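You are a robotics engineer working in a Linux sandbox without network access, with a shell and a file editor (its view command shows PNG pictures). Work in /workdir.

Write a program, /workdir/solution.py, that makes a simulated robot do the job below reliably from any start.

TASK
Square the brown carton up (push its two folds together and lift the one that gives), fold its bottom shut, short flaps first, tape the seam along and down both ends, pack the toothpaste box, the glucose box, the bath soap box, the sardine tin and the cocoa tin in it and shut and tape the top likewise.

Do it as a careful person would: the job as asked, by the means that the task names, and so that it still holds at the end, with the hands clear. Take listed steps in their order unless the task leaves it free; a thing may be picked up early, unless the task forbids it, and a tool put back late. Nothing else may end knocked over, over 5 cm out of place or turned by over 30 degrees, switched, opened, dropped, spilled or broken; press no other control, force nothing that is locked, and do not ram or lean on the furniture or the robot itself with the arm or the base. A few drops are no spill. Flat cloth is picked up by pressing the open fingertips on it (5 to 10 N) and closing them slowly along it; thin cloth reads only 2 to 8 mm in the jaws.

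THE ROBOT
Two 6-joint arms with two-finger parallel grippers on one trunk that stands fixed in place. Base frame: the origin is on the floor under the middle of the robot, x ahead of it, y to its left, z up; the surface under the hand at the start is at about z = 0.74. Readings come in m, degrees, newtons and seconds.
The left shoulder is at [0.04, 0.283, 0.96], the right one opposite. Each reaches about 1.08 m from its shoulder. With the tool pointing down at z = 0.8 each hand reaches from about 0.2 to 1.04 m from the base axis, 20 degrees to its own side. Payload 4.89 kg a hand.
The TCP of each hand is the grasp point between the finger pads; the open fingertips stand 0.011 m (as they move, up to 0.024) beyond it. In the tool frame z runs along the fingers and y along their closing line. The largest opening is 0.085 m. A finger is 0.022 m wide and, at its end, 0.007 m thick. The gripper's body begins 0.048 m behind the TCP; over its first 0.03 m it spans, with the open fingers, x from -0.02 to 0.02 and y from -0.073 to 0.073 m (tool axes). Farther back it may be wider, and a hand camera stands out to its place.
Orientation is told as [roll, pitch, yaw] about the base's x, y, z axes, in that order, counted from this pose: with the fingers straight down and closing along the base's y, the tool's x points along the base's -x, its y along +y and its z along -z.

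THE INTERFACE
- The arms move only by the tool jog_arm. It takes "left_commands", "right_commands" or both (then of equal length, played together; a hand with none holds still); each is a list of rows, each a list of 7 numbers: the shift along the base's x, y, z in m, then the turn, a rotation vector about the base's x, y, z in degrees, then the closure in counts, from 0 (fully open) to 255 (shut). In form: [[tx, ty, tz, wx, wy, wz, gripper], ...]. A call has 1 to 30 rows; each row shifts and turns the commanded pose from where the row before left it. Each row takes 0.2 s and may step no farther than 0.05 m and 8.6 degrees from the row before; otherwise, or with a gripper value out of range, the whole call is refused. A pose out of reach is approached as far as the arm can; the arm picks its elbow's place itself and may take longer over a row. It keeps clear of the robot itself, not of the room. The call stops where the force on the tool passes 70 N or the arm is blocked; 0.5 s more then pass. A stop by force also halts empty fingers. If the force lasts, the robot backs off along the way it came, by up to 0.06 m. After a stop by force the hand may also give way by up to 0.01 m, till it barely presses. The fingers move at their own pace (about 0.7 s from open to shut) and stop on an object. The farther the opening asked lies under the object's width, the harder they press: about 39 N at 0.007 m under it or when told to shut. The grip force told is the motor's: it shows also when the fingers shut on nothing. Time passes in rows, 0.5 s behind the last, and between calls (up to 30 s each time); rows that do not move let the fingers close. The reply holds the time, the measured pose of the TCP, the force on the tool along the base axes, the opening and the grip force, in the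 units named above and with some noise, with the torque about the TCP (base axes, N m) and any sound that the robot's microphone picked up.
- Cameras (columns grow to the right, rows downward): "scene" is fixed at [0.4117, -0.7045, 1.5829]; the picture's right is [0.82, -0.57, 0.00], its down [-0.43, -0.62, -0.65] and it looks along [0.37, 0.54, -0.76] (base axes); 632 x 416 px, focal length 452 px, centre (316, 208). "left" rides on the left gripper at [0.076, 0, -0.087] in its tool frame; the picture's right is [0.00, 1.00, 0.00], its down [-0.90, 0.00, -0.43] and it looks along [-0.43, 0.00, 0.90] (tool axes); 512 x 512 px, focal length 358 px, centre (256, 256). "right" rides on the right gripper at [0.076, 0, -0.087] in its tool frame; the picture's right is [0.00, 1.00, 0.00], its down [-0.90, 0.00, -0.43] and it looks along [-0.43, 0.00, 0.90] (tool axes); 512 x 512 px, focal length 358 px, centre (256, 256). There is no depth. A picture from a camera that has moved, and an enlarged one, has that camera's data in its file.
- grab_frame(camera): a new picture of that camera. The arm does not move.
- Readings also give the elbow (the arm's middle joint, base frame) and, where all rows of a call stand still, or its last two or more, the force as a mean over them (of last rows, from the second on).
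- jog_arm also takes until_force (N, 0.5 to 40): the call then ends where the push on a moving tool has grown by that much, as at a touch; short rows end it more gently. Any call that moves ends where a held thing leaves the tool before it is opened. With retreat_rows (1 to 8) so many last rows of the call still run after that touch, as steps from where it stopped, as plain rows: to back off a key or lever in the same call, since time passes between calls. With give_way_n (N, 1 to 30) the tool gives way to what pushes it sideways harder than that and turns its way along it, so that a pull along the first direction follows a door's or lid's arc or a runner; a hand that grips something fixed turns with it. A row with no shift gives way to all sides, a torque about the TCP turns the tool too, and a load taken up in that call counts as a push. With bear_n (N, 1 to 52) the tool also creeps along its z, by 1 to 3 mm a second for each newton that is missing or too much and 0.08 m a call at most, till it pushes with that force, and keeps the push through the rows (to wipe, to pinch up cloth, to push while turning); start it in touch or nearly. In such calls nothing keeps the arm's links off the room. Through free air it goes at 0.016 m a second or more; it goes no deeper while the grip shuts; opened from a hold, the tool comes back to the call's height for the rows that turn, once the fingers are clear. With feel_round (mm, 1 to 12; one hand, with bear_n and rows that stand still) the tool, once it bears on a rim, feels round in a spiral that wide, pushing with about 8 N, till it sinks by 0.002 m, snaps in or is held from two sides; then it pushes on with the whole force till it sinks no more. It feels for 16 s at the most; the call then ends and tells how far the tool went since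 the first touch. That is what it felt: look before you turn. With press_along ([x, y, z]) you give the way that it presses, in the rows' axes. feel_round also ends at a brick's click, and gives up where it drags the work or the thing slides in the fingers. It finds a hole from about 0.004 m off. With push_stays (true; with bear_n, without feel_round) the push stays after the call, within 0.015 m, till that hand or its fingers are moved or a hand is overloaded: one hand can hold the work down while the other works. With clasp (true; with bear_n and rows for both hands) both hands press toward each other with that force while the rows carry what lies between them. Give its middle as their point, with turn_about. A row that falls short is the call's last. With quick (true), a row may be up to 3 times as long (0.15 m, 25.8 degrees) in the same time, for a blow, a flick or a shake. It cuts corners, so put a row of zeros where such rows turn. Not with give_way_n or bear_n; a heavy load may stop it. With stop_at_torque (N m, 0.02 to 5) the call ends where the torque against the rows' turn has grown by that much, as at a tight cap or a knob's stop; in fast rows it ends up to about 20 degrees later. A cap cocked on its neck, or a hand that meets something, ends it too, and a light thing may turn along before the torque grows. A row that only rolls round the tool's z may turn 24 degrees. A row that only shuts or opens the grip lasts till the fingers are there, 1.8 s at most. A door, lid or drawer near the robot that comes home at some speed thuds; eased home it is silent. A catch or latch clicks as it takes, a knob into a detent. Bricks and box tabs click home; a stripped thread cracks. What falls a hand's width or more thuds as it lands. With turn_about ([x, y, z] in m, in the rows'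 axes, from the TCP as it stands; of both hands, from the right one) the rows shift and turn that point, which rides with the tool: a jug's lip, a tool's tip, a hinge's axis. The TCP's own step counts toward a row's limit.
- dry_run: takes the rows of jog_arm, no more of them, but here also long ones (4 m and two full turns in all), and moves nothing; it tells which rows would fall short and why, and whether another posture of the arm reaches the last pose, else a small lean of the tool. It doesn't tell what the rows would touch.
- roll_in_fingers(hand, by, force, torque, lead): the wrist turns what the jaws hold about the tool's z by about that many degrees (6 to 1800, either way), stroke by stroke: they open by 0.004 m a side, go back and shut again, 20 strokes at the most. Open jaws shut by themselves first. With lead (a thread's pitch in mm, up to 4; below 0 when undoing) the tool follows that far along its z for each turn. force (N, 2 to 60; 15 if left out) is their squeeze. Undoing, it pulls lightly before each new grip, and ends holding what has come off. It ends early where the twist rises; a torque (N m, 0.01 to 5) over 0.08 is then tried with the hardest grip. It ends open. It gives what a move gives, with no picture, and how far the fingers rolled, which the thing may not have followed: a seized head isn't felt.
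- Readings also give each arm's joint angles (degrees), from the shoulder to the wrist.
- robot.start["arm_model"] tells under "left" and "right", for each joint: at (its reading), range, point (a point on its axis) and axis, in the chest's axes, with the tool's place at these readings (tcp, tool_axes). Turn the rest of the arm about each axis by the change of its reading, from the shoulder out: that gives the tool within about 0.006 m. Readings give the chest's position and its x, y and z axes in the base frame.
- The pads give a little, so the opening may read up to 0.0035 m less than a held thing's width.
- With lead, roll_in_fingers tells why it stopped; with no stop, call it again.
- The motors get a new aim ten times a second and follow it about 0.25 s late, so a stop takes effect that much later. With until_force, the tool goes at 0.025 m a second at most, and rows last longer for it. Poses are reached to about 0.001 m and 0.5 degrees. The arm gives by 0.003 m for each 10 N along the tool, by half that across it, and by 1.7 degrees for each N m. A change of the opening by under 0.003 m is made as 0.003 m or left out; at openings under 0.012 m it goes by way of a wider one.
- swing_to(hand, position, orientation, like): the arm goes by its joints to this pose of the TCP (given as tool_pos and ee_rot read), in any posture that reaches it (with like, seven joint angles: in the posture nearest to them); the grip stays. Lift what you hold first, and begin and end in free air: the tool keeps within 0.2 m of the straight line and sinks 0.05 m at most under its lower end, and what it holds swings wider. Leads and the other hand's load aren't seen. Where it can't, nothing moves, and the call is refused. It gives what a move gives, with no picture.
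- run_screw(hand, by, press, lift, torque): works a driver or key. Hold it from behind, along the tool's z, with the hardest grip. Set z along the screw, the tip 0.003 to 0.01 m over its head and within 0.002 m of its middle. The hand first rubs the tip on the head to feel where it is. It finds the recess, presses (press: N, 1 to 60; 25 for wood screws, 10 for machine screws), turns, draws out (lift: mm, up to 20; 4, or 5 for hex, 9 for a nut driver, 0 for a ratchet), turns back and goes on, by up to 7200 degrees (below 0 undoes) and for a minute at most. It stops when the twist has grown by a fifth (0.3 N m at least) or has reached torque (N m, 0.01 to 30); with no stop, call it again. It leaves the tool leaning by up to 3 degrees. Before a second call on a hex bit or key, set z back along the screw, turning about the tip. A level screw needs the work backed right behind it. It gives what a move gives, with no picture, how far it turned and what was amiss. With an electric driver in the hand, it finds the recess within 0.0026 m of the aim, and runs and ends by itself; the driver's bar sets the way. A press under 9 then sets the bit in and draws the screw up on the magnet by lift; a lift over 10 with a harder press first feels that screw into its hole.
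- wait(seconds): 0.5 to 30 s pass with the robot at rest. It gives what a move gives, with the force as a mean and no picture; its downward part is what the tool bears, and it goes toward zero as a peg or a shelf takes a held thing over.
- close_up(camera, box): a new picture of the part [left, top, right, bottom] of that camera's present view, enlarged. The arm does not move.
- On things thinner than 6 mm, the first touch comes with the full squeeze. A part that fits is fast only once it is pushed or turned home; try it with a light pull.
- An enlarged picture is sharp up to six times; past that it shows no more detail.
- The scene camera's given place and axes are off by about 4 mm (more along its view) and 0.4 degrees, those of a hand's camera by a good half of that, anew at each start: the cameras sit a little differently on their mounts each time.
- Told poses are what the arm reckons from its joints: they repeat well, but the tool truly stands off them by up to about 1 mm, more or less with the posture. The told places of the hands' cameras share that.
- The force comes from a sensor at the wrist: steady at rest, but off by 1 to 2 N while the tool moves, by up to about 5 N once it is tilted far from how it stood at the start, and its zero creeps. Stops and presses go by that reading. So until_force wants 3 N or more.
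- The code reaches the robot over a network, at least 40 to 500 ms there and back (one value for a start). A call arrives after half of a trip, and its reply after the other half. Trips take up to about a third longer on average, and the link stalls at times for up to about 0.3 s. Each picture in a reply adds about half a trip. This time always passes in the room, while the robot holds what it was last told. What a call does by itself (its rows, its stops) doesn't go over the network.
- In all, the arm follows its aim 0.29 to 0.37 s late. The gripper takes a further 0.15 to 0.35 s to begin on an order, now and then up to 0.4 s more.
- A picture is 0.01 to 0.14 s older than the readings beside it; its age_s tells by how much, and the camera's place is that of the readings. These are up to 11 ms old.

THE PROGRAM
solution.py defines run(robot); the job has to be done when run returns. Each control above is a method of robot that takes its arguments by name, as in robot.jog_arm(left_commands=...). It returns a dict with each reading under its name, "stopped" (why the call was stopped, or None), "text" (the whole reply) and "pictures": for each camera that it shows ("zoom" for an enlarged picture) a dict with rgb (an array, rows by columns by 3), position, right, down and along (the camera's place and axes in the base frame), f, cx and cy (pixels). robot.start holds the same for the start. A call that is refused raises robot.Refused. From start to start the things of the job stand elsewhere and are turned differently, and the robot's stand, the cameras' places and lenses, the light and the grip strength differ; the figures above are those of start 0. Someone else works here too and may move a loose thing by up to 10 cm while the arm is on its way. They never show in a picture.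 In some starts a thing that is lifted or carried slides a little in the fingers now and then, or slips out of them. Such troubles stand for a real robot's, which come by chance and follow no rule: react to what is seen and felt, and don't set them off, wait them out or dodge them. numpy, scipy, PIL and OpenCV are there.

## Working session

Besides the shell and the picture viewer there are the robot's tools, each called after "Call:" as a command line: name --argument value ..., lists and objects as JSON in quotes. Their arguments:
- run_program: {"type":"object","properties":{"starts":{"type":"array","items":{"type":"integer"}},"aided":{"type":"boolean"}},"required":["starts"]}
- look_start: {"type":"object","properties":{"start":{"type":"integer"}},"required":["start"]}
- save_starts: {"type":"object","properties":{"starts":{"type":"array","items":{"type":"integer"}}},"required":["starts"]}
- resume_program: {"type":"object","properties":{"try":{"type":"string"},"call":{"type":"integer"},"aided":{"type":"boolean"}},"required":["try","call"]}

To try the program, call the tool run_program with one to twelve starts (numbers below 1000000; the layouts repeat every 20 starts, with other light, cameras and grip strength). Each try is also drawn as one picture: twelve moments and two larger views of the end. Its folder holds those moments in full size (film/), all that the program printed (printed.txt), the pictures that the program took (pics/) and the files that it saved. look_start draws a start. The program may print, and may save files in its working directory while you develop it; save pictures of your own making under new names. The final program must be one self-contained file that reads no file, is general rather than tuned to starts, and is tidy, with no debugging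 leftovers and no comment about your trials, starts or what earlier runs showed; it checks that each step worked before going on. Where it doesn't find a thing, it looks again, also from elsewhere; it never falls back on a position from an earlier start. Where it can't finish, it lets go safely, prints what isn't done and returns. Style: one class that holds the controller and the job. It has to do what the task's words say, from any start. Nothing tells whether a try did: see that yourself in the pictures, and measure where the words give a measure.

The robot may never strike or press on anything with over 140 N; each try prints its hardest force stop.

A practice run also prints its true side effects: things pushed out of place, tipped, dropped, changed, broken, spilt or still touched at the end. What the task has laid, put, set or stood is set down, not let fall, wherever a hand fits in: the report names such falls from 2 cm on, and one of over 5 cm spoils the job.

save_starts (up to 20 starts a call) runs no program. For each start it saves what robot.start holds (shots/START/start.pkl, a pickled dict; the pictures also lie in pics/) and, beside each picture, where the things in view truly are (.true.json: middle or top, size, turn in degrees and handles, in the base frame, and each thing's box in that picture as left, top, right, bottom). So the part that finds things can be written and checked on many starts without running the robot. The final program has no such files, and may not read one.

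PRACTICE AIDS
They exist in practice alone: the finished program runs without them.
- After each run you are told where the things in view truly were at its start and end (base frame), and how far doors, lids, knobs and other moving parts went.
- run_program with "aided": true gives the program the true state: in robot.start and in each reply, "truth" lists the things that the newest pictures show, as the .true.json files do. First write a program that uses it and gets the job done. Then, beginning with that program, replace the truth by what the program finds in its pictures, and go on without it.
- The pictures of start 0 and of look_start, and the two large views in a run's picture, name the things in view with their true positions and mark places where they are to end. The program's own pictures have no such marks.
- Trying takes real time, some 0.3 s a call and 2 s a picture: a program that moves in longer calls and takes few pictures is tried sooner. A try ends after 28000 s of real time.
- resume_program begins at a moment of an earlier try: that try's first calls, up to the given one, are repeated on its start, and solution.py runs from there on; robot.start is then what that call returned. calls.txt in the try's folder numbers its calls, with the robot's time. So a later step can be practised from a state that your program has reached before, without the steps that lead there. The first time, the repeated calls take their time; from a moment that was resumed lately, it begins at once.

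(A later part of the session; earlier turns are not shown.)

```bash
cd /workdir; cat src/a_head.py src/b_vision.py
```

```text
"""Square up a flat carton, tape its bottom, pack five goods in it and tape its top.

The carton's own axes are u (across the seam, away from the robot) and v (along the seam, to the left).
A place is (x, y, yaw) on the table. A tool pose is (position, rotation, opening).
"""
import cv2
import numpy as np
from scipy import ndimage, optimize
from scipy.spatial import cKDTree
from scipy.spatial.transform import Rotation

X, Y, Z = np.eye(3)
TABLE = 0.74

# Robot
SIDE = {"left": 1, "right": -1}
ARM_BASE = {"left": np.array([0.06, 0.42]), "right": np.array([0.06, -0.42])}
LOWEST_HEADING = {"left": -205.0, "right": -205.0}
OPEN, SHUT = 0.085, 0.0
TRAVEL_HEIGHT = 1.08
STIFFNESS = 3000.0
CAMERA_IN_TOOL = {"position": np.array([0.076, 0, -0.087]), "right": Y,
                  "down": np.array([-0.902, 0, -0.431]), "along": np.array([-0.431, 0, 0.902])}

# Carton: half sizes between the middles of the walls, and heights over the table
HALF_U, HALF_V, CARD = 0.087, 0.122, 0.0035
FLAT_U, FLAT_V = 0.136, 0.205
FLAP = 0.086
HINGE = {"bottom": 0.187, "top": 0.105}
MIDDLE = {"lying": 0.089, "bottom": 0.136, "top": 0.054}
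FLOOR = 0.007
WORK_YAW = 20.0

# Goods in packing order: size, and the middle of the underside in the carton (u, v, height over the floor)
GOODS = {
    "sardine tin": ((0.104, 0.056, 0.027), (0.021, 0.046, 0.0)),
    "glucose box": ((0.095, 0.050, 0.040), (0.021, -0.027, 0.0)),
    "cocoa tin": ((0.054, 0.054, 0.044), (0.0, -0.086, 0.0)),
    "bath soap box": ((0.085, 0.052, 0.033), (0.021, 0.046, 0.027)),
    "toothpaste box": ((0.150, 0.040, 0.034), (0.0, -0.027, 0.040)),
}
ROUND = "cocoa tin"
HAND_U = 0.021

# Tape gun lying on its side: x runs from the handle to the roller, z up from the table
GUN_GRIP = np.array([-0.042, -0.0145, 0.028])
GUN_ROLLER = np.array([0.1415, -0.048, 0.029])
GUN_HUB = np.array([0.0365, 0.011, 0.053])
ROLLER_RADIUS, ROLL_RADIUS, HUB_RADIUS, HANDLE_WIDTH = 0.012, 0.054, 0.037, 0.022
TAPE_DOWN = 0.058


def turn(axis, degrees):
    return Rotation.from_rotvec(np.asarray(axis, float) * degrees, degrees=True).as_matrix()


def down(heading):
    """Tool rotation with the fingers straight down; at heading 0 the camera is on the robot's side."""
    return turn(Z, heading) @ np.diag([-1.0, 1.0, -1.0])


def wrap(degrees, period=360.0):
    return (degrees + period / 2) % period - period / 2


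def lean_and_heading(rotation, hand):
    """Splits a tool rotation into a level rotation vector and a heading that the wrist can turn to."""
    axis = np.cross(-Z, rotation[:, 2])
    sine = np.linalg.norm(axis)
    lean = axis / max(sine, 1e-9) * np.degrees(np.arctan2(sine, -rotation[2, 2]))
    upright = turn(lean, -1.0) @ rotation
    heading = np.degrees(np.arctan2(-upright[1, 0], -upright[0, 0]))
    return np.array([lean[0], lean[1], (heading - LOWEST_HEADING[hand]) % 360 + LOWEST_HEADING[hand]])


def tip_length(opening):
    """How far the fingertips stand beyond the TCP."""
    return 0.011 + 0.0498 * (np.sqrt(1 - ((opening / 2 - 0.0045) / 0.0572) ** 2) - 0.747)


def touching(rotation, opening, point, normal, finger=0, gap=0.002):
    """The pose with one fingertip (1 or -1) or both (0) just off a surface at that point."""
    edges = (finger * opening / 2, finger * (opening / 2 + 0.007)) if finger else (-opening / 2, opening / 2)
    corners = np.array([[x, y, tip_length(opening)] for x in (-0.011, 0.011) for y in edges]) @ rotation.T
    middle = corners.mean(0)
    return point - middle + normal * (gap - ((corners - middle) @ normal).min()), rotation, opening


def shifted(pose, shift, opening=None):
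    return pose[0] + shift, pose[1], pose[2] if opening is None else opening


def backed(pose, distance, opening=None):
    return shifted(pose, -distance * pose[1][:, 2], opening)


def on_table(place, points):
    """Base coordinates of points given in the axes of a thing at that place."""
    return np.asarray(points, float) @ turn(Z, place[2]).T + [place[0], place[1], TABLE]


def rectangle(half_u, half_v, spacing=0.008):
    u = np.linspace(-half_u, half_u, int(2 * half_u / spacing) + 2)
    v = np.linspace(-half_v, half_v, int(2 * half_v / spacing) + 2)
    return np.array([(a, b, 0.0) for a in u for b in v if abs(a) == half_u or abs(b) == half_v])


def circle(centre, radius, count=24):
    angles = np.linspace(0, 2 * np.pi, count, endpoint=False)
    return np.asarray(centre, float) + radius * np.column_stack([np.cos(angles), np.sin(angles), 0 * angles])


def footprint(name):
    """Points round a good or the tape gun, in its own axes."""
    if name == "tape gun":
        return np.vstack([circle(GUN_HUB, ROLL_RADIUS), circle(GUN_ROLLER, ROLLER_RADIUS, 8),
                          rectangle(0.07, 0.011) + [-0.085, -0.0145, 0], rectangle(0.03, 0.02) + [0.1, -0.03, 0]])
    length, width, _ = GOODS[name][0]
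    return circle((0, 0, 0), width / 2) if name == ROUND else rectangle(length / 2, width / 2)


def room(points, place, half_u, half_v, middle_u=0.0):
    """Least distance from the points to a rectangle at that place; below 0 if one lies in it."""
    if not len(points):
        return 1.0
    cosine, sine = np.cos(np.radians(place[2])), np.sin(np.radians(place[2]))
    x, y = points[:, 0] - place[0], points[:, 1] - place[1]
    u, v = np.abs(cosine * x + sine * y - middle_u) - half_u, np.abs(cosine * y - sine * x) - half_v
    return (np.hypot(np.maximum(u, 0), np.maximum(v, 0)) + np.minimum(np.maximum(u, v), 0)).min()


def reach(hand, point):
    return np.linalg.norm(np.asarray(point)[:2] - ARM_BASE[hand])


def apart(first, second, period=180.0):
    """How far two places differ, with a turn counted at 0.1 m from the middle."""
    return np.hypot(*(first[:2] - second[:2])) + 0.1 * abs(np.radians(wrap(first[2] - second[2], period)))


# Colours as (log R/G, log B/G), in the light that gives the table its listed colour
HUES = {
    "table": [(-0.33, -0.12), (-0.25, -0.11)],
    "white": [(-0.03, 0.0), (0.04, -0.1), (-0.13, 0.05)],
    "card": [(0.19, -0.27), (0.24, -0.36)],
    "tape": [(0.34, -0.6)],
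    "orange": [(0.5, -0.9), (0.55, -1.3)],
    "pink": [(0.22, 0.13), (0.45, 0.2), (0.9, 0.45)],
    "red": [(0.8, -0.07)],
    "blue": [(-0.3, 0.16), (-0.7, 0.27), (-1.3, 0.33)],
    "gold": [(0.02, -0.27), (0.1, -0.5)],
    "green": [(-0.3, -0.5)],
}
COLOURS = [*HUES, "dark"]
# What each thing shows: first the colour that gives it away, then its other colours
LOOKS = {
    "sardine tin": ("gold", "blue", "white"),
    "glucose box": ("orange", "white", "tape"),
    "cocoa tin": ("white",),
    "bath soap box": ("pink", "red"),
    "toothpaste box": ("blue", "white"),
    "tape gun": ("red",),
    "carton": ("card", "tape"),
}


def colour_map(rgb):
    """The index in COLOURS of every pixel, after balancing the picture on the table."""
    logs = np.log(cv2.GaussianBlur(rgb.astype(np.float32), (0, 0), 0.7) + 4)
    hue = np.stack([logs[..., 0] - logs[..., 1], logs[..., 2] - logs[..., 1]], -1)
    light = logs.mean(-1)
    table = (hue[..., 0] < -0.17) & (np.abs(hue[..., 1] + 0.12) < 0.14) & (light > 3.8)
    level = 4.6
    if table.mean() > 0.02:
        hue += HUES["table"][0] - np.median(hue[table], axis=0)
        level = np.median(light[table])
    index, samples = zip(*[(i, sample) for i, name in enumerate(HUES) for sample in HUES[name]])
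    colours = np.array(index, np.uint8)[cKDTree(samples).query(hue)[1]]
    neutral = np.isin(colours, [COLOURS.index(name) for name in ("white", "gold")])
    colours[(light < level - 1.1) | (neutral & (light < level - 0.45))] = COLOURS.index("dark")
    return colours


def read_view(picture, opening):
    """A hand camera's picture with its colours; the hand's own fingers count as dark."""
    view = dict(picture, colours=colour_map(picture["rgb"]))
    for side in (1, -1):
        finger = [(x, side * (opening / 2 + y), z) for x in (-0.0125, 0.0125)
                  for y, z in ((-0.001, -0.03), (-0.001, tip_length(opening) + 0.001), (0.009, tip_length(opening) + 0.001),
                               (0.016, 0.005), (0.035, -0.035))]
        outline = pixels(dict(view, **CAMERA_IN_TOOL), finger).astype(np.int32)
        cv2.fillConvexPoly(view["colours"], cv2.convexHull(outline), COLOURS.index("dark"))
    return view


def showing(view, *names):
    return np.isin(view["colours"], [COLOURS.index(name) for name in names])


def pixels(view, points):
    """Where points fall in a picture, as (column, row) indices."""
    local = (np.asarray(points) - view["position"]) @ np.column_stack([view["right"], view["down"], view["along"]])
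    return view["f"] * local[..., :2] / np.maximum(local[..., 2:], 0.01) + [view["cx"] - 0.5, view["cy"] - 0.5]


def sample(image, spots, outside=None):
    """Values of an image at (column, row) spots; beyond its border those of the border, or the given value."""
    mode = {"mode": "nearest"} if outside is None else {"cval": outside}
    return ndimage.map_coordinates(image, [spots[..., 1], spots[..., 0]], order=1, output=float, **mode)


def table_grid(height, spacing=0.005):
    x, y = np.meshgrid(np.arange(0.2, 1.25, spacing), np.arange(-1.0, 0.7, spacing), indexing="ij")
    return np.stack([x, y, np.full(x.shape, TABLE + height)], -1)


def block(half_u, half_v, bottom, top):
    return np.array([(u, v, z) for u in (-half_u, half_u) for v in (-half_v, half_v) for z in (bottom, top)])


def shape(name):
    """The convex parts of a thing that show its colours, as corner points in its own axes."""
    if name == "tape gun":
        return [circle(GUN_HUB, HUB_RADIUS), block(0.066, 0.0105, 0.016, 0.043) + [-0.0865, -0.0145, 0]]
    length, width, height = GOODS[name][0]
    if name == ROUND:
        return [circle((0, 0, height), width / 2)]
    if name.endswith("tin"):
        return [np.vstack([circle(corner, 0.016, 16) for corner in block(length / 2 - 0.016, width / 2 - 0.016, height, height)])]
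    return [block(length / 2, width / 2, 0, height)]


def silhouette(view, part):
    corners = pixels(view, part)
    return corners[cv2.convexHull(corners.astype(np.float32), returnPoints=False)[:, 0]]


def own_pixels(view, colours):
    """1 where a picture shows these colours or small print within them, nan where it is dark, else 0."""
    own = showing(view, *colours)
    patches = ndimage.label(~own)[0]
    own |= (np.bincount(patches.ravel()) < 600)[patches]
    return np.where(own, 1.0, np.where(showing(view, "dark"), np.nan, 0.0))


def row_sums(own):
    """Running sums along the rows of a score that is 1 on own pixels, 0 on dark ones and -1 on the rest."""
    score = cv2.GaussianBlur(np.nan_to_num(2 * own - 1), (0, 0), 2.0)
    return np.cumsum(score, axis=1) - score / 2


def cover(view, sums, part):
    """The summed score within the silhouette of a convex part."""
    hull = silhouette(view, part)
    top, bottom = np.clip([hull[:, 1].min(), hull[:, 1].max()], 0, len(sums) - 1)
    if bottom - top < 1 or hull[:, 0].max() < 0 or hull[:, 0].min() > sums.shape[1]:
        return 0.0
    rows = top + (np.arange(160) + 0.5) * (bottom - top) / 160
    hull = np.roll(hull, -hull[:, 1].argmin(), 0)
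    lowest = hull[:, 1].argmax()
    chains = hull[:lowest + 1], np.vstack([hull[:1], hull[:lowest - 1:-1]])
    right, left = (np.column_stack([np.interp(rows, chain[:, 1], chain[:, 0]), rows]) for chain in chains)
    return (sample(sums, right) - sample(sums, left)).mean() * (bottom - top)


def match(views, owns, parts):
    """Up to 1: how much of the visible silhouette has own pixels just inside it and none just outside."""
    contrast, length = [], []
    for view, own in zip(views, owns):
        for part in parts:
            hull = silhouette(view, part)
            edges = np.roll(hull, -1, 0) - hull
            spots = hull + edges * np.linspace(0.05, 0.95, 10)[:, None, None]
            sizes = np.maximum(np.linalg.norm(edges, axis=1, keepdims=True), 1e-6)
            band = max(4.0, 0.005 * view["f"] / np.linalg.norm(part.mean(0) - view["position"]))
            outward = band * edges[:, ::-1] * [1, -1] / sizes
            contrast.append((sample(own, spots - outward, np.nan) - np.nan_to_num(sample(own, spots + outward, np.nan))).ravel())
            length.append(np.tile(sizes[:, 0] * np.linalg.norm(part.mean(0) - view["position"]), 10))
    contrast, length = np.concatenate(contrast), np.concatenate(length)
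    seen = np.isfinite(contrast)
    return contrast[seen] @ length[seen] / max(length[seen].sum(), 0.5 * length.sum() / len(views))


def fit(views, colours, parts_at, starts, scale):
    """The values that best lay the parts over these colours, and how well they match.

    Each start is a list of guesses, of which the best is refined.
    """
    owns = [own_pixels(view, colours) for view in views]
    sums = [row_sums(own) for own in owns]

    def loss(values):
        return -sum(cover(view, running, part) for part in parts_at(values) for view, running in zip(views, sums))

    found = [(np.zeros(len(scale)), 0.0)]
    for guesses in starts:
        values = min(guesses, key=loss)
        for size in (1.0, 0.3):
            simplex = values + size * np.vstack([np.zeros(len(scale)), np.diag(scale)])
            values = optimize.minimize(loss, values, method="Nelder-Mead",
                                       options={"initial_simplex": simplex, "xatol": 0.1, "fatol": 0.3}).x
        found.append((values, match(views, owns, parts_at(values))))
        if found[-1][1] > 0.85:
            break
    return max(found, key=lambda result: result[1])


def locate(views, colours, parts, size, where, hint=None):
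    """Finds a thing where a patch of its first colour, about that wide, shows; gives its place and match."""
    grid = table_grid(parts[0][:, 2].max())
    density = 0.0
    for view in views:
        shown = sample(showing(view, colours[0]), pixels(view, grid), 0) * where(grid)
        density = np.maximum(density, ndimage.gaussian_filter(shown, size / 0.015) - ndimage.gaussian_filter(shown, size / 0.006))
    peaks = (density == ndimage.maximum_filter(density, int(size / 0.005))) & (density > 0.05)
    starts = [[np.array([*(seed - turn(Z, yaw) @ parts[0].mean(0))[:2], yaw]) for yaw in range(-180, 180, 15)]
              for seed in grid[peaks][np.argsort(-density[peaks])][:6]]
    return fit(views, colours, lambda place: [on_table(place, part) for part in parts],
               starts if hint is None else [[hint]] + starts, (0.01, 0.01, 8))
```

```bash
cd /workdir; cat src/c_motion.py src/d_look.py
```

```text
class CartonPacker:
    """The controller and the job. A step that cannot go on raises RuntimeError."""

    def __init__(self, robot):
        self.robot = robot
        self.reading = dict(robot.start)
        self.aim = {hand: (*self.measured(hand), OPEN) for hand in SIDE}
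        self.places = {}
        self.packed = []
        self.carton = None
        self.hinge = None
        self.work_place = None
        self.near_edge = self.left_edge = None
        self.fixed = np.zeros((0, 2))
        self.gun_home = None
        self.gun_in_hand = None

    # ---------------------------------------------------------------- arms

    def measured(self, hand):
        rotation = Rotation.from_euler("xyz", self.reading[hand + "_ee_rot"], degrees=True).as_matrix()
        return np.array(self.reading[hand + "_tool_pos"]), rotation @ down(0)

    def force(self, hand):
        return np.array(self.reading[hand + "_wrist_force"])

    def width(self, hand):
        return self.reading[hand + "_grip_width"]

    def rows(self, ways, step, sweep):
        """Rows for jog_arm that take the hands through their poses together."""
        rows = {hand: [] for hand in ways}
        last = {hand: self.aim[hand] for hand in ways}
        for goals in zip(*ways.values()):
            legs = {hand: (last[hand][0], lean_and_heading(last[hand][1], hand), goal[0], lean_and_heading(goal[1], hand))
                    for hand, goal in zip(ways, goals)}
            count = max(max(np.linalg.norm(end - start) / step,
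                            (np.hypot(*(turned - turning)[:2]) + abs(turned[2] - turning[2])) / sweep)
                        for start, turning, end, turned in legs.values())
            count = max(1, int(np.ceil(count - 1e-6)))
            for hand, goal in zip(ways, goals):
                start, turning, end, turned = legs[hand]
                closure = int(np.interp(goal[2], [0, 0.02, 0.038, OPEN], [255, 200, 140, 0]))
                rotation = last[hand][1]
                for angles in np.linspace(turning, turned, count + 1)[1:]:
                    following = turn([angles[0], angles[1], 0], 1.0) @ down(angles[2])
                    twist = Rotation.from_matrix(following @ rotation.T).as_rotvec(degrees=True)
                    rows[hand].append([*map(float, (end - start) / count), *map(float, twist), closure])
                    rotation = following
                last[hand] = goal
        return rows

    def move(self, ways, step=0.045, sweep=8.4, guard=None):
        """Takes each hand through its list of poses. With a guard (N), tells whether it ended at a touch."""
        rows = self.rows(ways, step, sweep)
        options = {"until_force": guard} if guard else {}
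        for first in range(0, len(next(iter(rows.values()))), 30):
            part = {hand + "_commands": rows[hand][first:first + 30] for hand in rows}
            reply = self.robot.jog_arm(**part, **options)
            self.reading.update(reply)
            short = "out of reach" in reply["text"]
            if reply["stopped"] or short:
                openings = {hand: ways[hand][-1][2] if hand in ways else self.aim[hand][2] for hand in SIDE}
                for hand in SIDE if reply["stopped"] else ways:
                    self.aim[hand] = (*self.measured(hand), openings[hand])
                if guard and not short and "as much as was asked" in reply["stopped"]:
                    return True
                raise RuntimeError(reply["stopped"] or "a pose is out of reach")
        self.aim.update({hand: ways[hand][-1] for hand in ways})
        return False

    def fly(self, ways, **pace):
        """A move that ends in free air, where the aims are set right by the readings."""
        self.move(ways, **pace)
        for hand in ways:
            self.aim[hand] = (*self.measured(hand), self.aim[hand][2])

    def travel(self, goals, height=TRAVEL_HEIGHT):
        """Up to that height, across and down to a pose in free air."""
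        ways = {}
        for hand, goal in goals.items():
            start = self.aim[hand]
            ways[hand] = [shifted(start, Z * max(0.0, height - start[0][2])),
                          shifted(goal, Z * max(0.0, height - goal[0][2])), goal]
        self.fly(ways)

    def set_opening(self, hand, opening):
        self.move({hand: [shifted(self.aim[hand], 0, opening)]})

    def press(self, directions, force, farthest, rest=None):
        """Steps the hands along their directions till each pushes with that force; gives the ways gone."""
        rest = rest or {hand: self.force(hand) for hand in directions}
        gone = dict.fromkeys(directions, 0.0)
        while max(gone.values()) < farthest:
            missing = {hand: force - (rest[hand] - self.force(hand)) @ way for hand, way in directions.items()}
            if max(missing.values()) < 0.15 * force:
                return gone
            steps = {hand: float(np.clip(missing[hand] / STIFFNESS, 0.0, 0.004)) for hand in directions}
            self.move({hand: [shifted(self.aim[hand], steps[hand] * way)] for hand, way in directions.items()})
            gone = {hand: gone[hand] + steps[hand] for hand in gone}
        raise RuntimeError("nothing is where a hand should press")

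    def park(self, *hands):
        self.travel({hand: (np.array([0.45, 0.35 if hand == "left" else -0.62, TRAVEL_HEIGHT]), down(0), OPEN)
                     for hand in hands})

    def picture(self, camera):
        reply = self.robot.grab_frame(camera=camera)
        self.reading.update(reply)
        return reply["pictures"][camera]

    # ---------------------------------------------------------------- looking

    def viewpoint(self, hand, out, height):
        return self.at(0, SIDE[hand] * out, height), self.side_rotation(hand, 20), OPEN

    def survey(self):
        views = []
        for x, height, lean in ((0.45, 1.24, 0), (0.68, 1.2, 5)):
            self.fly({hand: [(np.array([x, y, height]), turn(Y, lean) @ down(0), OPEN)]
                      for hand, y in (("left", 0.11), ("right", -0.45))})
            views += [self.picture(hand) for hand in SIDE]
        self.see_survey(views)

    def find_flat(self):
        self.travel({hand: self.viewpoint(hand, 0.17, 0.2) for hand in SIDE}, height=0.92)
        self.see_carton("flat", [self.picture(hand) for hand in SIDE])

    def find_carton(self, state):
        height = {"lying": 0.177, "bottom": 0.273, "taped": 0.19, "top": 0.191, "done": 0.11}[state]
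        self.travel({hand: self.viewpoint(hand, 0.22, height + 0.11) for hand in SIDE}, height=TABLE + height + 0.08)
        self.see_carton(state, [self.picture(hand) for hand in SIDE])

    def find_shut_carton(self):
        self.fly({"right": [self.viewpoint("right", 0.2, self.hinge + 0.13)]})
        self.see_carton("shut", [self.picture("right")])

    def watch_carton(self):
        self.see_carton("top", [self.picture("right")])

    def find_gun(self):
        self.see_thing("tape gun", [self.picture("right")])

    def find_goods(self, name):
        self.see_thing(name, [self.picture("left")])

    def note_gun(self):
        self.picture("right")

    def check_gun(self):
        self.picture("right")

    def slide_in_hand(self, name):
        self.picture("left")
        return np.zeros(3)

    def on_the_table(self, grid):
        return (grid[..., 0] > self.near_edge) & (grid[..., 1] < self.left_edge) & (grid[..., 0] < self.near_edge + 0.7)

    def see_survey(self, views):
        grid = table_grid(0.0)
        free = np.max([sample(showing(view, "table"), pixels(view, grid), 0) for view in views], axis=0) > 0.5
        free = ndimage.binary_opening(free, iterations=2)
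        self.near_edge = grid[np.argmax(free.sum(1) > 60), 0, 0]
        self.left_edge = grid[0, np.flatnonzero(free.sum(0) > 30)[-1], 1]
        self.match = {}
        flat = [block(FLAT_U, FLAT_V, 0.002, 0.011)]
        self.carton, self.match['flat'] = locate(views, LOOKS["carton"], flat, 0.2, self.on_the_table)
        self.carton[2] = wrap(self.carton[2], 180)
        for name in ("tape gun", *GOODS):
            self.places[name], self.match[name] = locate(views, LOOKS[name], shape(name), 0.05, self.on_the_table)
        known = [on_table(self.carton, flat[0])] + [
            on_table(self.places[name], np.vstack([footprint(name) * [1, 1, 0] + [0, 0, z]
                                                   for z in (0, GOODS[name][0][2] if name in GOODS else 0.058)]))
            for name in self.places]
        for view in views:
            bare = showing(view, "table").astype(np.uint8)
            for points in known:
                cv2.fillConvexPoly(bare, cv2.convexHull(pixels(view, points).astype(np.int32)), 1)
            free |= sample(bare, pixels(view, grid), 0) > 0.5
        right_edge = grid[0, np.argmax(free.sum(0) > 30), 1]
        taken = ndimage.binary_opening(~free & self.on_the_table(grid) & (grid[..., 1] > right_edge), iterations=2)
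        self.fixed = grid[taken & ~ndimage.binary_erosion(taken, iterations=2)][:, :2]
```

```bash
cd /workdir; cat src/e_carton.py src/f_tape.py
```

```text
    # ---------------------------------------------------------------- squaring and turning the carton

    def axes(self):
        return turn(Z, self.carton[2])

    def at(self, u, v, height):
        return on_table(self.carton, [u, v, height])

    def side_rotation(self, hand, lean, pitch=0.0):
        """The tool at an end of the carton, closing along u and leaning outward, its camera outside."""
        side = SIDE[hand]
        return self.axes() @ turn(Y, pitch) @ turn(X, -side * lean) @ down(-90 * side)

    def slide_flat(self, goal):
        """Draws the flat carton to a place with a fingertip of each hand on it."""
        def tips(place, height):
            return {hand: touching(turn(Z, place[2] - 25 * side) @ turn(Y, -22) @ down(0), SHUT,
                                   on_table(place, [0, 0.13 * side, height]), Z, gap=0) for hand, side in SIDE.items()}

        start = self.carton.copy()
        self.travel(tips(start, 0.05), height=0.9)
        self.move({hand: [pose] for hand, pose in tips(start, 0.017).items()}, step=0.02)
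        gone = self.press({hand: -Z for hand in SIDE}, 6.0, 0.02)
        count = int(apart(start, goal) / 0.015) + 2
        path = [tips(place, 0.017) for place in np.linspace(start, goal, count)[1:]]
        self.move({hand: [shifted(poses[hand], -gone[hand] * Z) for poses in path] for hand in SIDE})
        self.fly({hand: [pose] for hand, pose in tips(goal, 0.06).items()})
        self.carton = np.array(goal, float)

    def square_up(self):
        """Pushes the two folds together, lifts the right one and carries it over, so that the walls stay up."""
        opening, radius = 0.038, 0.17
        u, v = self.axes().T[:2]
        upright = {hand: self.side_rotation(hand, 0) for hand in SIDE}
        beside = {hand: (self.at(0, side * (FLAT_V + 0.019), 0.0245), upright[hand], opening) for hand, side in SIDE.items()}
        self.travel({hand: shifted(pose, 0.05 * Z) for hand, pose in beside.items()}, height=0.9)
        if self.move({hand: [pose] for hand, pose in beside.items()}, guard=6):
            raise RuntimeError("a hand met something beside the folds")
        if not self.move({"right": [shifted(beside["right"], 0.04 * v)]}, step=0.005, guard=6):
            raise RuntimeError("the folds are not between the hands")
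        touch = self.aim["right"]
        self.move({"right": [shifted(touch, 0.006 * v), shifted(touch, 0.006 * v + 0.015 * Z)]})
        for squeeze in (0.012, 0.017):
            self.move({"right": [shifted(touch, squeeze * v + 0.015 * Z)]})

        corner = np.array([-0.011, 0, 0.023])
        left_fold = self.aim["left"][0] + upright["left"] @ corner
        right_fold = touch[0] + upright["right"] @ corner

        def left_pose(angle):
            lean = np.interp(angle, [50, 110], [0, 35])
            rotation = self.side_rotation("left", lean)
            point = left_fold - np.interp(angle, [20, 90], [0, 0.085]) * v + 0.022 * np.sin(np.radians(lean)) * Z
            return point - rotation @ corner, rotation, opening

        def right_pose(angle):
            rotation = self.side_rotation("right", -np.interp(angle, [65, 110], [0, 45]))
            along = np.interp(angle, [10, 14, 18, 26], [0.012, 0.0085, 0.005, 0]) - np.interp(angle, [20, 90], [0, 0.085])
            point = (right_fold + (along + radius * (1 - np.cos(np.radians(angle)))) * v
                     + radius * np.sin(np.radians(angle)) * Z)
            return point - rotation @ (corner - (0.007 + min(0.010, 0.0003 * angle)) * Z), rotation, opening

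        for angles in ((10, 14), (18, 22, 26, 30), (35, 40, 50, 60, 70, 80, 90, 100, 110)):
            self.move({"left": [left_pose(a) for a in angles], "right": [right_pose(a) for a in angles]})
        off = self.aim["left"]
        self.fly({"left": [shifted(off, 0.03 * (v + Z)), shifted(off, 0.12 * v + 0.12 * Z)]})
        self.move({"right": [right_pose(a) for a in (115, 120)]})
        rest = self.force("right")
        for angle in range(123, 150, 3):
            self.move({"right": [right_pose(angle)]})
            if np.linalg.norm(self.force("right") - rest) > 7:
                break
        self.reading.update(self.robot.wait(seconds=3))
        self.move({"right": [right_pose(a) for a in range(angle - 5, 75, -8)]})
        self.fly({"right": [shifted(self.aim["right"], -0.05 * v + 0.03 * Z)]})

    def tip_over(self, stance, next_stance, goal):
        """Clasps the carton by its end walls, tips it a quarter turn away from the robot and sets it down."""
        def clasp(place, height, pitch, half_gap):
            self.carton = np.array(place, float)
            poses = {}
            for hand, side in SIDE.items():
                rotation = self.side_rotation(hand, 30, pitch)
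                poses[hand] = self.at(0, side * half_gap, height) - rotation @ [-0.011, 0, 0.011], rotation, OPEN
            return poses

        def follow(*states, **pace):
            path = [clasp(*state) for state in states]
            self.move({hand: [poses[hand] for poses in path] for hand in SIDE}, **pace)

        start, low, landing = self.carton.copy(), MIDDLE[stance], MIDDLE[next_stance]
        high = 0.115 if next_stance == "top" else 0.17
        near = clasp(start, low, -45, 0.15)
        self.fly({hand: [shifted(pose, 0.05 * Z + 0.02 * SIDE[hand] * self.axes()[:, 1]), pose] for hand, pose in near.items()})
        rest = {hand: self.force(hand) for hand in SIDE}
        follow((start, low, -45, 0.132), step=0.02)
        for half_gap in np.arange(0.121, 0.110, -0.002):
            follow((start, low, -45, half_gap), step=0.006)
            squeeze = sum(side * (self.force(hand) - rest[hand]) @ self.axes()[:, 1] for hand, side in SIDE.items()) / 2
            if squeeze > 11:
                break
        else:
            follow((start, low, -45, 0.15))
            raise RuntimeError("the carton is not between the hands")
        count = int(apart(start, goal) / 0.025) + 2
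        follow((start, high, -45, half_gap), *[(place, high, -45, half_gap) for place in np.linspace(start, goal, count)[1:]],
               *[(goal, high, pitch, half_gap) for pitch in np.linspace(-39, 45, 15)],
               (goal, landing + 0.008, 45, half_gap), step=0.025)
        follow((goal, landing - 0.008, 45, half_gap), step=0.003, guard=4)
        self.move({hand: [shifted(self.aim[hand], 0.012 * side * self.axes()[:, 1])] for hand, side in SIDE.items()}, step=0.006)
        follow((goal, landing + 0.02, 45, 0.15), (goal, landing + 0.07, 25, 0.18))

    # ---------------------------------------------------------------- folding the flaps

    def on_flap(self, outward, angle, radius, along):
        """A point on the flap whose wall faces outward (carton axes), and the normal there."""
        outward = np.asarray(outward, float)
        short = abs(outward[1]) > 0
        sine, cosine = np.sin(np.radians(angle)), np.cos(np.radians(angle))
        point = (outward * (HALF_V if short else HALF_U) + (self.hinge - 0.004 * short) * Z
                 + radius * (cosine * Z - sine * outward) + along * (X if short else Y))
        return on_table(self.carton, point), self.axes() @ (cosine * outward + sine * Z)

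    def short_flap_pose(self, hand, angle, gap=0.002):
        return touching(self.side_rotation(hand, 42), 0.05, *self.on_flap(SIDE[hand] * Y, angle, 0.044, 0), gap=gap)

    def holder_pose(self, angle):
        """The right hand spread along the seam: one finger on the right flap, the other over the left flap."""
        return touching(self.axes() @ turn(Y, 12) @ down(0), OPEN, *self.on_flap(-Y, angle, 0.076, -0.036), finger=-1)

    def pinch_pose(self, hand, angle, opening):
        """The left hand at the left end of the far flap, or the right hand at the right end of the near one."""
        side = SIDE[hand]
        return self.on_flap(side * X, angle, 0.068, side * 0.113)[0], self.side_rotation(hand, 58, -side * angle), opening

    def straddle_pose(self, angle, gap=0.002):
        """The left hand at the left end of the seam, with a fingertip for each long flap."""
        point, normal = self.on_flap(X, angle, 0.066, 0.1)
        if angle < 70:
            return touching(self.side_rotation("left", 42), 0.044, point, normal, finger=1, gap=gap)
        across = HALF_U - 0.066 * np.sin(np.radians(angle))
        return touching(self.side_rotation("left", 42), 2 * across - 0.007, point - across * self.axes()[:, 0], Z, gap=gap)

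    def pinch_flap(self, hand):
        self.set_opening(hand, SHUT)
        if not 0.0015 < self.width(hand) < 0.008:
            raise RuntimeError("a long flap is not in the fingers")

    def fold_flaps(self):
        """Folds the short flaps, then the long ones, and leaves the left hand holding them down."""
        v = self.axes()[:, 1]
        self.fly({hand: [self.short_flap_pose(hand, 0, 0.03)] for hand in SIDE})
        self.move({hand: [self.short_flap_pose(hand, a) for a in (0, 10, 20, 32, 45, 58, 71, 84, 97)] for hand in SIDE})
        self.move({"right": [self.short_flap_pose("right", 75), self.short_flap_pose("right", 50),
                             shifted(self.short_flap_pose("right", 50), 0.08 * Z - 0.02 * v),
                             shifted(self.holder_pose(50), 0.07 * Z), self.holder_pose(45)]})
        self.move({"right": [self.holder_pose(a) for a in (56, 68, 79, 90)]})

        ready = self.pinch_pose("left", 0, 0.04)
        self.move({"left": [shifted(self.aim["left"], 0.06 * v + 0.04 * Z), backed(ready, 0.06), ready]})
        self.pinch_flap("left")
        self.move({"left": [self.pinch_pose("left", a, SHUT) for a in range(0, 57, 7)]})
        self.move({"right": [shifted(self.holder_pose(90), 0.03 * Z)]}, step=0.015)
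        self.move({"left": [self.pinch_pose("left", a, SHUT) for a in (61, 55, 48, 42, 36)]})

        ready = self.pinch_pose("right", 0, 0.04)
        self.move({"right": [shifted(self.holder_pose(90), 0.125 * Z), shifted(backed(ready, 0.08), 0.02 * Z), ready]})
        self.pinch_flap("right")
        self.move({"right": [self.pinch_pose("right", a, SHUT) for a in np.linspace(0, 68, 11)]})

        loose, ready = self.pinch_pose("left", 34, 0.03), self.straddle_pose(22, 0.008)
        self.move({"left": [loose]})
        self.move({"left": [backed(loose, 0.06), shifted(ready, 0.07 * v), ready]})
        self.move({"left": [self.straddle_pose(a) for a in (30, 40, 50, 60, 68)]})
        loose = self.pinch_pose("right", 64, 0.02)
        self.move({"right": [loose]})
        self.fly({"right": [backed(loose, 0.06), shifted(backed(loose, 0.1), 0.06 * Z)]})
        self.move({"left": [self.straddle_pose(a) for a in (76, 83, 90)]})
        self.move({"left": [self.straddle_pose(90, -0.007)]}, step=0.004)

    # ---------------------------------------------------------------- taping

    @staticmethod
    def gun_pose(rotation, gun_point, point, opening=SHUT):
        """The right hand's pose that puts a point of the tape gun, so turned, at that point."""
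        return point + rotation @ (GUN_GRIP - gun_point), rotation @ turn(Y, -25) @ down(180), opening

    def lying_gun_pose(self, place, lift=0.0, opening=SHUT):
        return self.gun_pose(turn(Z, place[2]), np.zeros(3), on_table(place, [0, 0, lift]), opening)

    def roller_pose(self, along, height, handle):
        """The roller on the seam's plane, so high over the hinges; the handle points that many degrees up from +v."""
        rotation = self.axes() @ turn(Y, -90) @ turn(Z, 270 - handle)
        return self.gun_pose(rotation, GUN_ROLLER, self.at(0, along, self.hinge + height))

    def holds_gun(self):
        return abs(self.width("right") - HANDLE_WIDTH) < 0.005

    def take_gun(self):
        for _ in range(4):
            place = self.places["tape gun"]
            self.travel({"right": self.lying_gun_pose(place, 0.13, 0.06)}, height=1.02)
            self.find_gun()
            if apart(place, self.places["tape gun"], 360) < 0.03:
                break
        place = self.places["tape gun"]
        self.gun_home = place.copy() if self.gun_home is None else self.gun_home
        self.fly({"right": [self.lying_gun_pose(place, 0.07, 0.06)]})
        self.move({"right": [self.lying_gun_pose(place, 0, 0.06)]}, step=0.02)
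        self.set_opening("right", SHUT)
        if not self.holds_gun():
            raise RuntimeError("the tape gun is not in the fingers")
        self.move({"right": [self.lying_gun_pose(place, 0.03)]}, step=0.015)
        self.note_gun()

    def gun_turning_place(self):
        return self.at(-0.03, -0.40, 0.33)

    def raise_gun(self):
        """From lying just over the table to upright, with the roller off the right end wall."""
        start, ready = self.aim["right"], self.roller_pose(-HALF_V - 0.04, -TAPE_DOWN, 142)
        above = self.gun_turning_place()
        self.move({"right": [shifted(start, Z * (above[2] - start[0][2])), (above, start[1], SHUT),
                             (above, ready[1], SHUT), ready]})
        self.check_gun()

    def return_gun(self):
        home, above = self.lying_gun_pose(self.gun_home), self.gun_turning_place()
        if abs(self.aim["right"][1][2, 2]) < 0.7:
            self.move({"right": [(above, self.roller_pose(0, 0, 142)[1], SHUT), (above, home[1], SHUT),
                                 shifted(home, Z * (above[2] - home[0][2]))]})
        self.move({"right": [shifted(home, 0.04 * Z), shifted(home, 0.012 * Z)]}, step=0.03)
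        self.move({"right": [shifted(home, -0.008 * Z)]}, step=0.004, guard=4)
        self.set_opening("right", 0.06)
        self.fly({"right": [self.lying_gun_pose(self.gun_home, 0.13, 0.06)]})
        self.places["tape gun"], self.gun_home = self.gun_home, None

    def roll(self, path, inward, force, rest, depth):
        """Rolls through (along, height, handle) steps and holds the push; gives the depth that this takes."""
        for state in path:
            self.move({"right": [shifted(self.roller_pose(*state), depth * inward)]}, step=0.012)
            push = (rest - self.force("right")) @ inward
            depth += float(np.clip((force - push) / STIFFNESS, -0.002, 0.002))
        return depth

    def corner_hold(self):
        """The left hand leaves the seam and pins the carton down by its far left corner."""
        u, v = self.axes().T[:2]
        rotation = self.axes() @ turn(Y, 25) @ turn(X, -20) @ down(-135)
        hold = touching(rotation, SHUT, self.at(0.066, 0.07, self.hinge + CARD / 2), Z, gap=0.003)
        off = shifted(self.aim["left"], 0.03 * (v + Z))
        self.fly({"left": [off, shifted(off, 0.05 * (u + v), SHUT), shifted(hold, 0.04 * Z + 0.05 * v + 0.02 * u), hold]})
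        self.press({"left": -Z}, 20.0, 0.025)

    def tape_seam(self):
        """Runs the gun up the right end, along the seam and down the left end, and cuts the tape."""
        v = self.axes()[:, 1]
        wall, top, radius = HALF_V + CARD / 2, CARD / 2, ROLLER_RADIUS

        def round_edge(side, inset, handles):
            """Poses that carry the roller round the top edge of an end wall, from that wall up to the top."""
            return [self.roller_pose(side * (wall + radius * np.cos(angle)) + inset * np.cos(angle),
                                     top + radius * np.sin(angle), handle)
                    for angle, handle in zip(np.linspace(0, np.pi / 2, len(handles)), handles)]

        self.move({"right": [self.roller_pose(-wall - radius - 0.006, -TAPE_DOWN, 142)]}, step=0.015)
        rest = self.force("right")
        depth = self.press({"right": v}, 7.5, 0.03)["right"] - 0.006
        depth = self.roll([(-wall - radius, height, 142) for height in np.linspace(-TAPE_DOWN, -0.002, 5)[1:]],
                          v, 7.0, rest, depth)
        inset = depth - 0.003
        self.move({"right": round_edge(-1, inset, np.linspace(142, 65, 7))}, step=0.02, sweep=6)

        rest = self.force("right")
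        self.move({"right": [self.roller_pose(-wall + 0.006, top + radius, 65)]})
        depth = self.press({"right": -Z}, 9.0, 0.015, {"right": rest})["right"]
        depth = self.roll([(along, top + radius, 65) for along in np.linspace(-wall, -0.015, 5)[1:]], -Z, 9.0, rest, depth)
        self.corner_hold()
        self.roll([(along, top + radius, 65) for along in np.linspace(-0.015, wall - 0.002, 6)[1:]], -Z, 9.0, rest, depth)

        self.move({"right": round_edge(1, inset + 0.002, np.linspace(20, 65, 5))[::-1]}, step=0.02, sweep=6)
        rest = self.force("right")
        self.move({"right": [self.roller_pose(wall + radius + inset + 0.002, -0.005, 20)]})
        depth = self.press({"right": -v}, 6.5, 0.02, {"right": rest})["right"] - inset - 0.002
        depth = self.roll([(wall + radius, height, 20) for height in np.linspace(-0.005, -TAPE_DOWN - 0.004, 5)[1:]],
                          -v, 6.5, rest, depth)

        along, height = wall + radius - depth + 0.003, -TAPE_DOWN - 0.004
        self.move({"right": [self.roller_pose(along, height, handle) for handle in (20, 35, 50)]}, sweep=5)
        self.move({"right": [self.roller_pose(along + 0.05, height, 62)]}, step=0.008)
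        if "snap" not in self.reading["text"]:
            self.move({"right": [self.roller_pose(along + 0.09, height + 0.02, 75)]}, step=0.008)

    def leave_seam(self):
        u, v = self.axes().T[:2]
        self.fly({"left": [shifted(self.aim["left"], 0.05 * Z + 0.03 * u), shifted(self.aim["left"], 0.14 * Z + 0.08 * u + 0.3 * v)]})
        self.move({"right": [self.roller_pose(HALF_V + 0.07, 0.05, 65), self.roller_pose(-HALF_V - 0.04, 0.05, 100)]})
```

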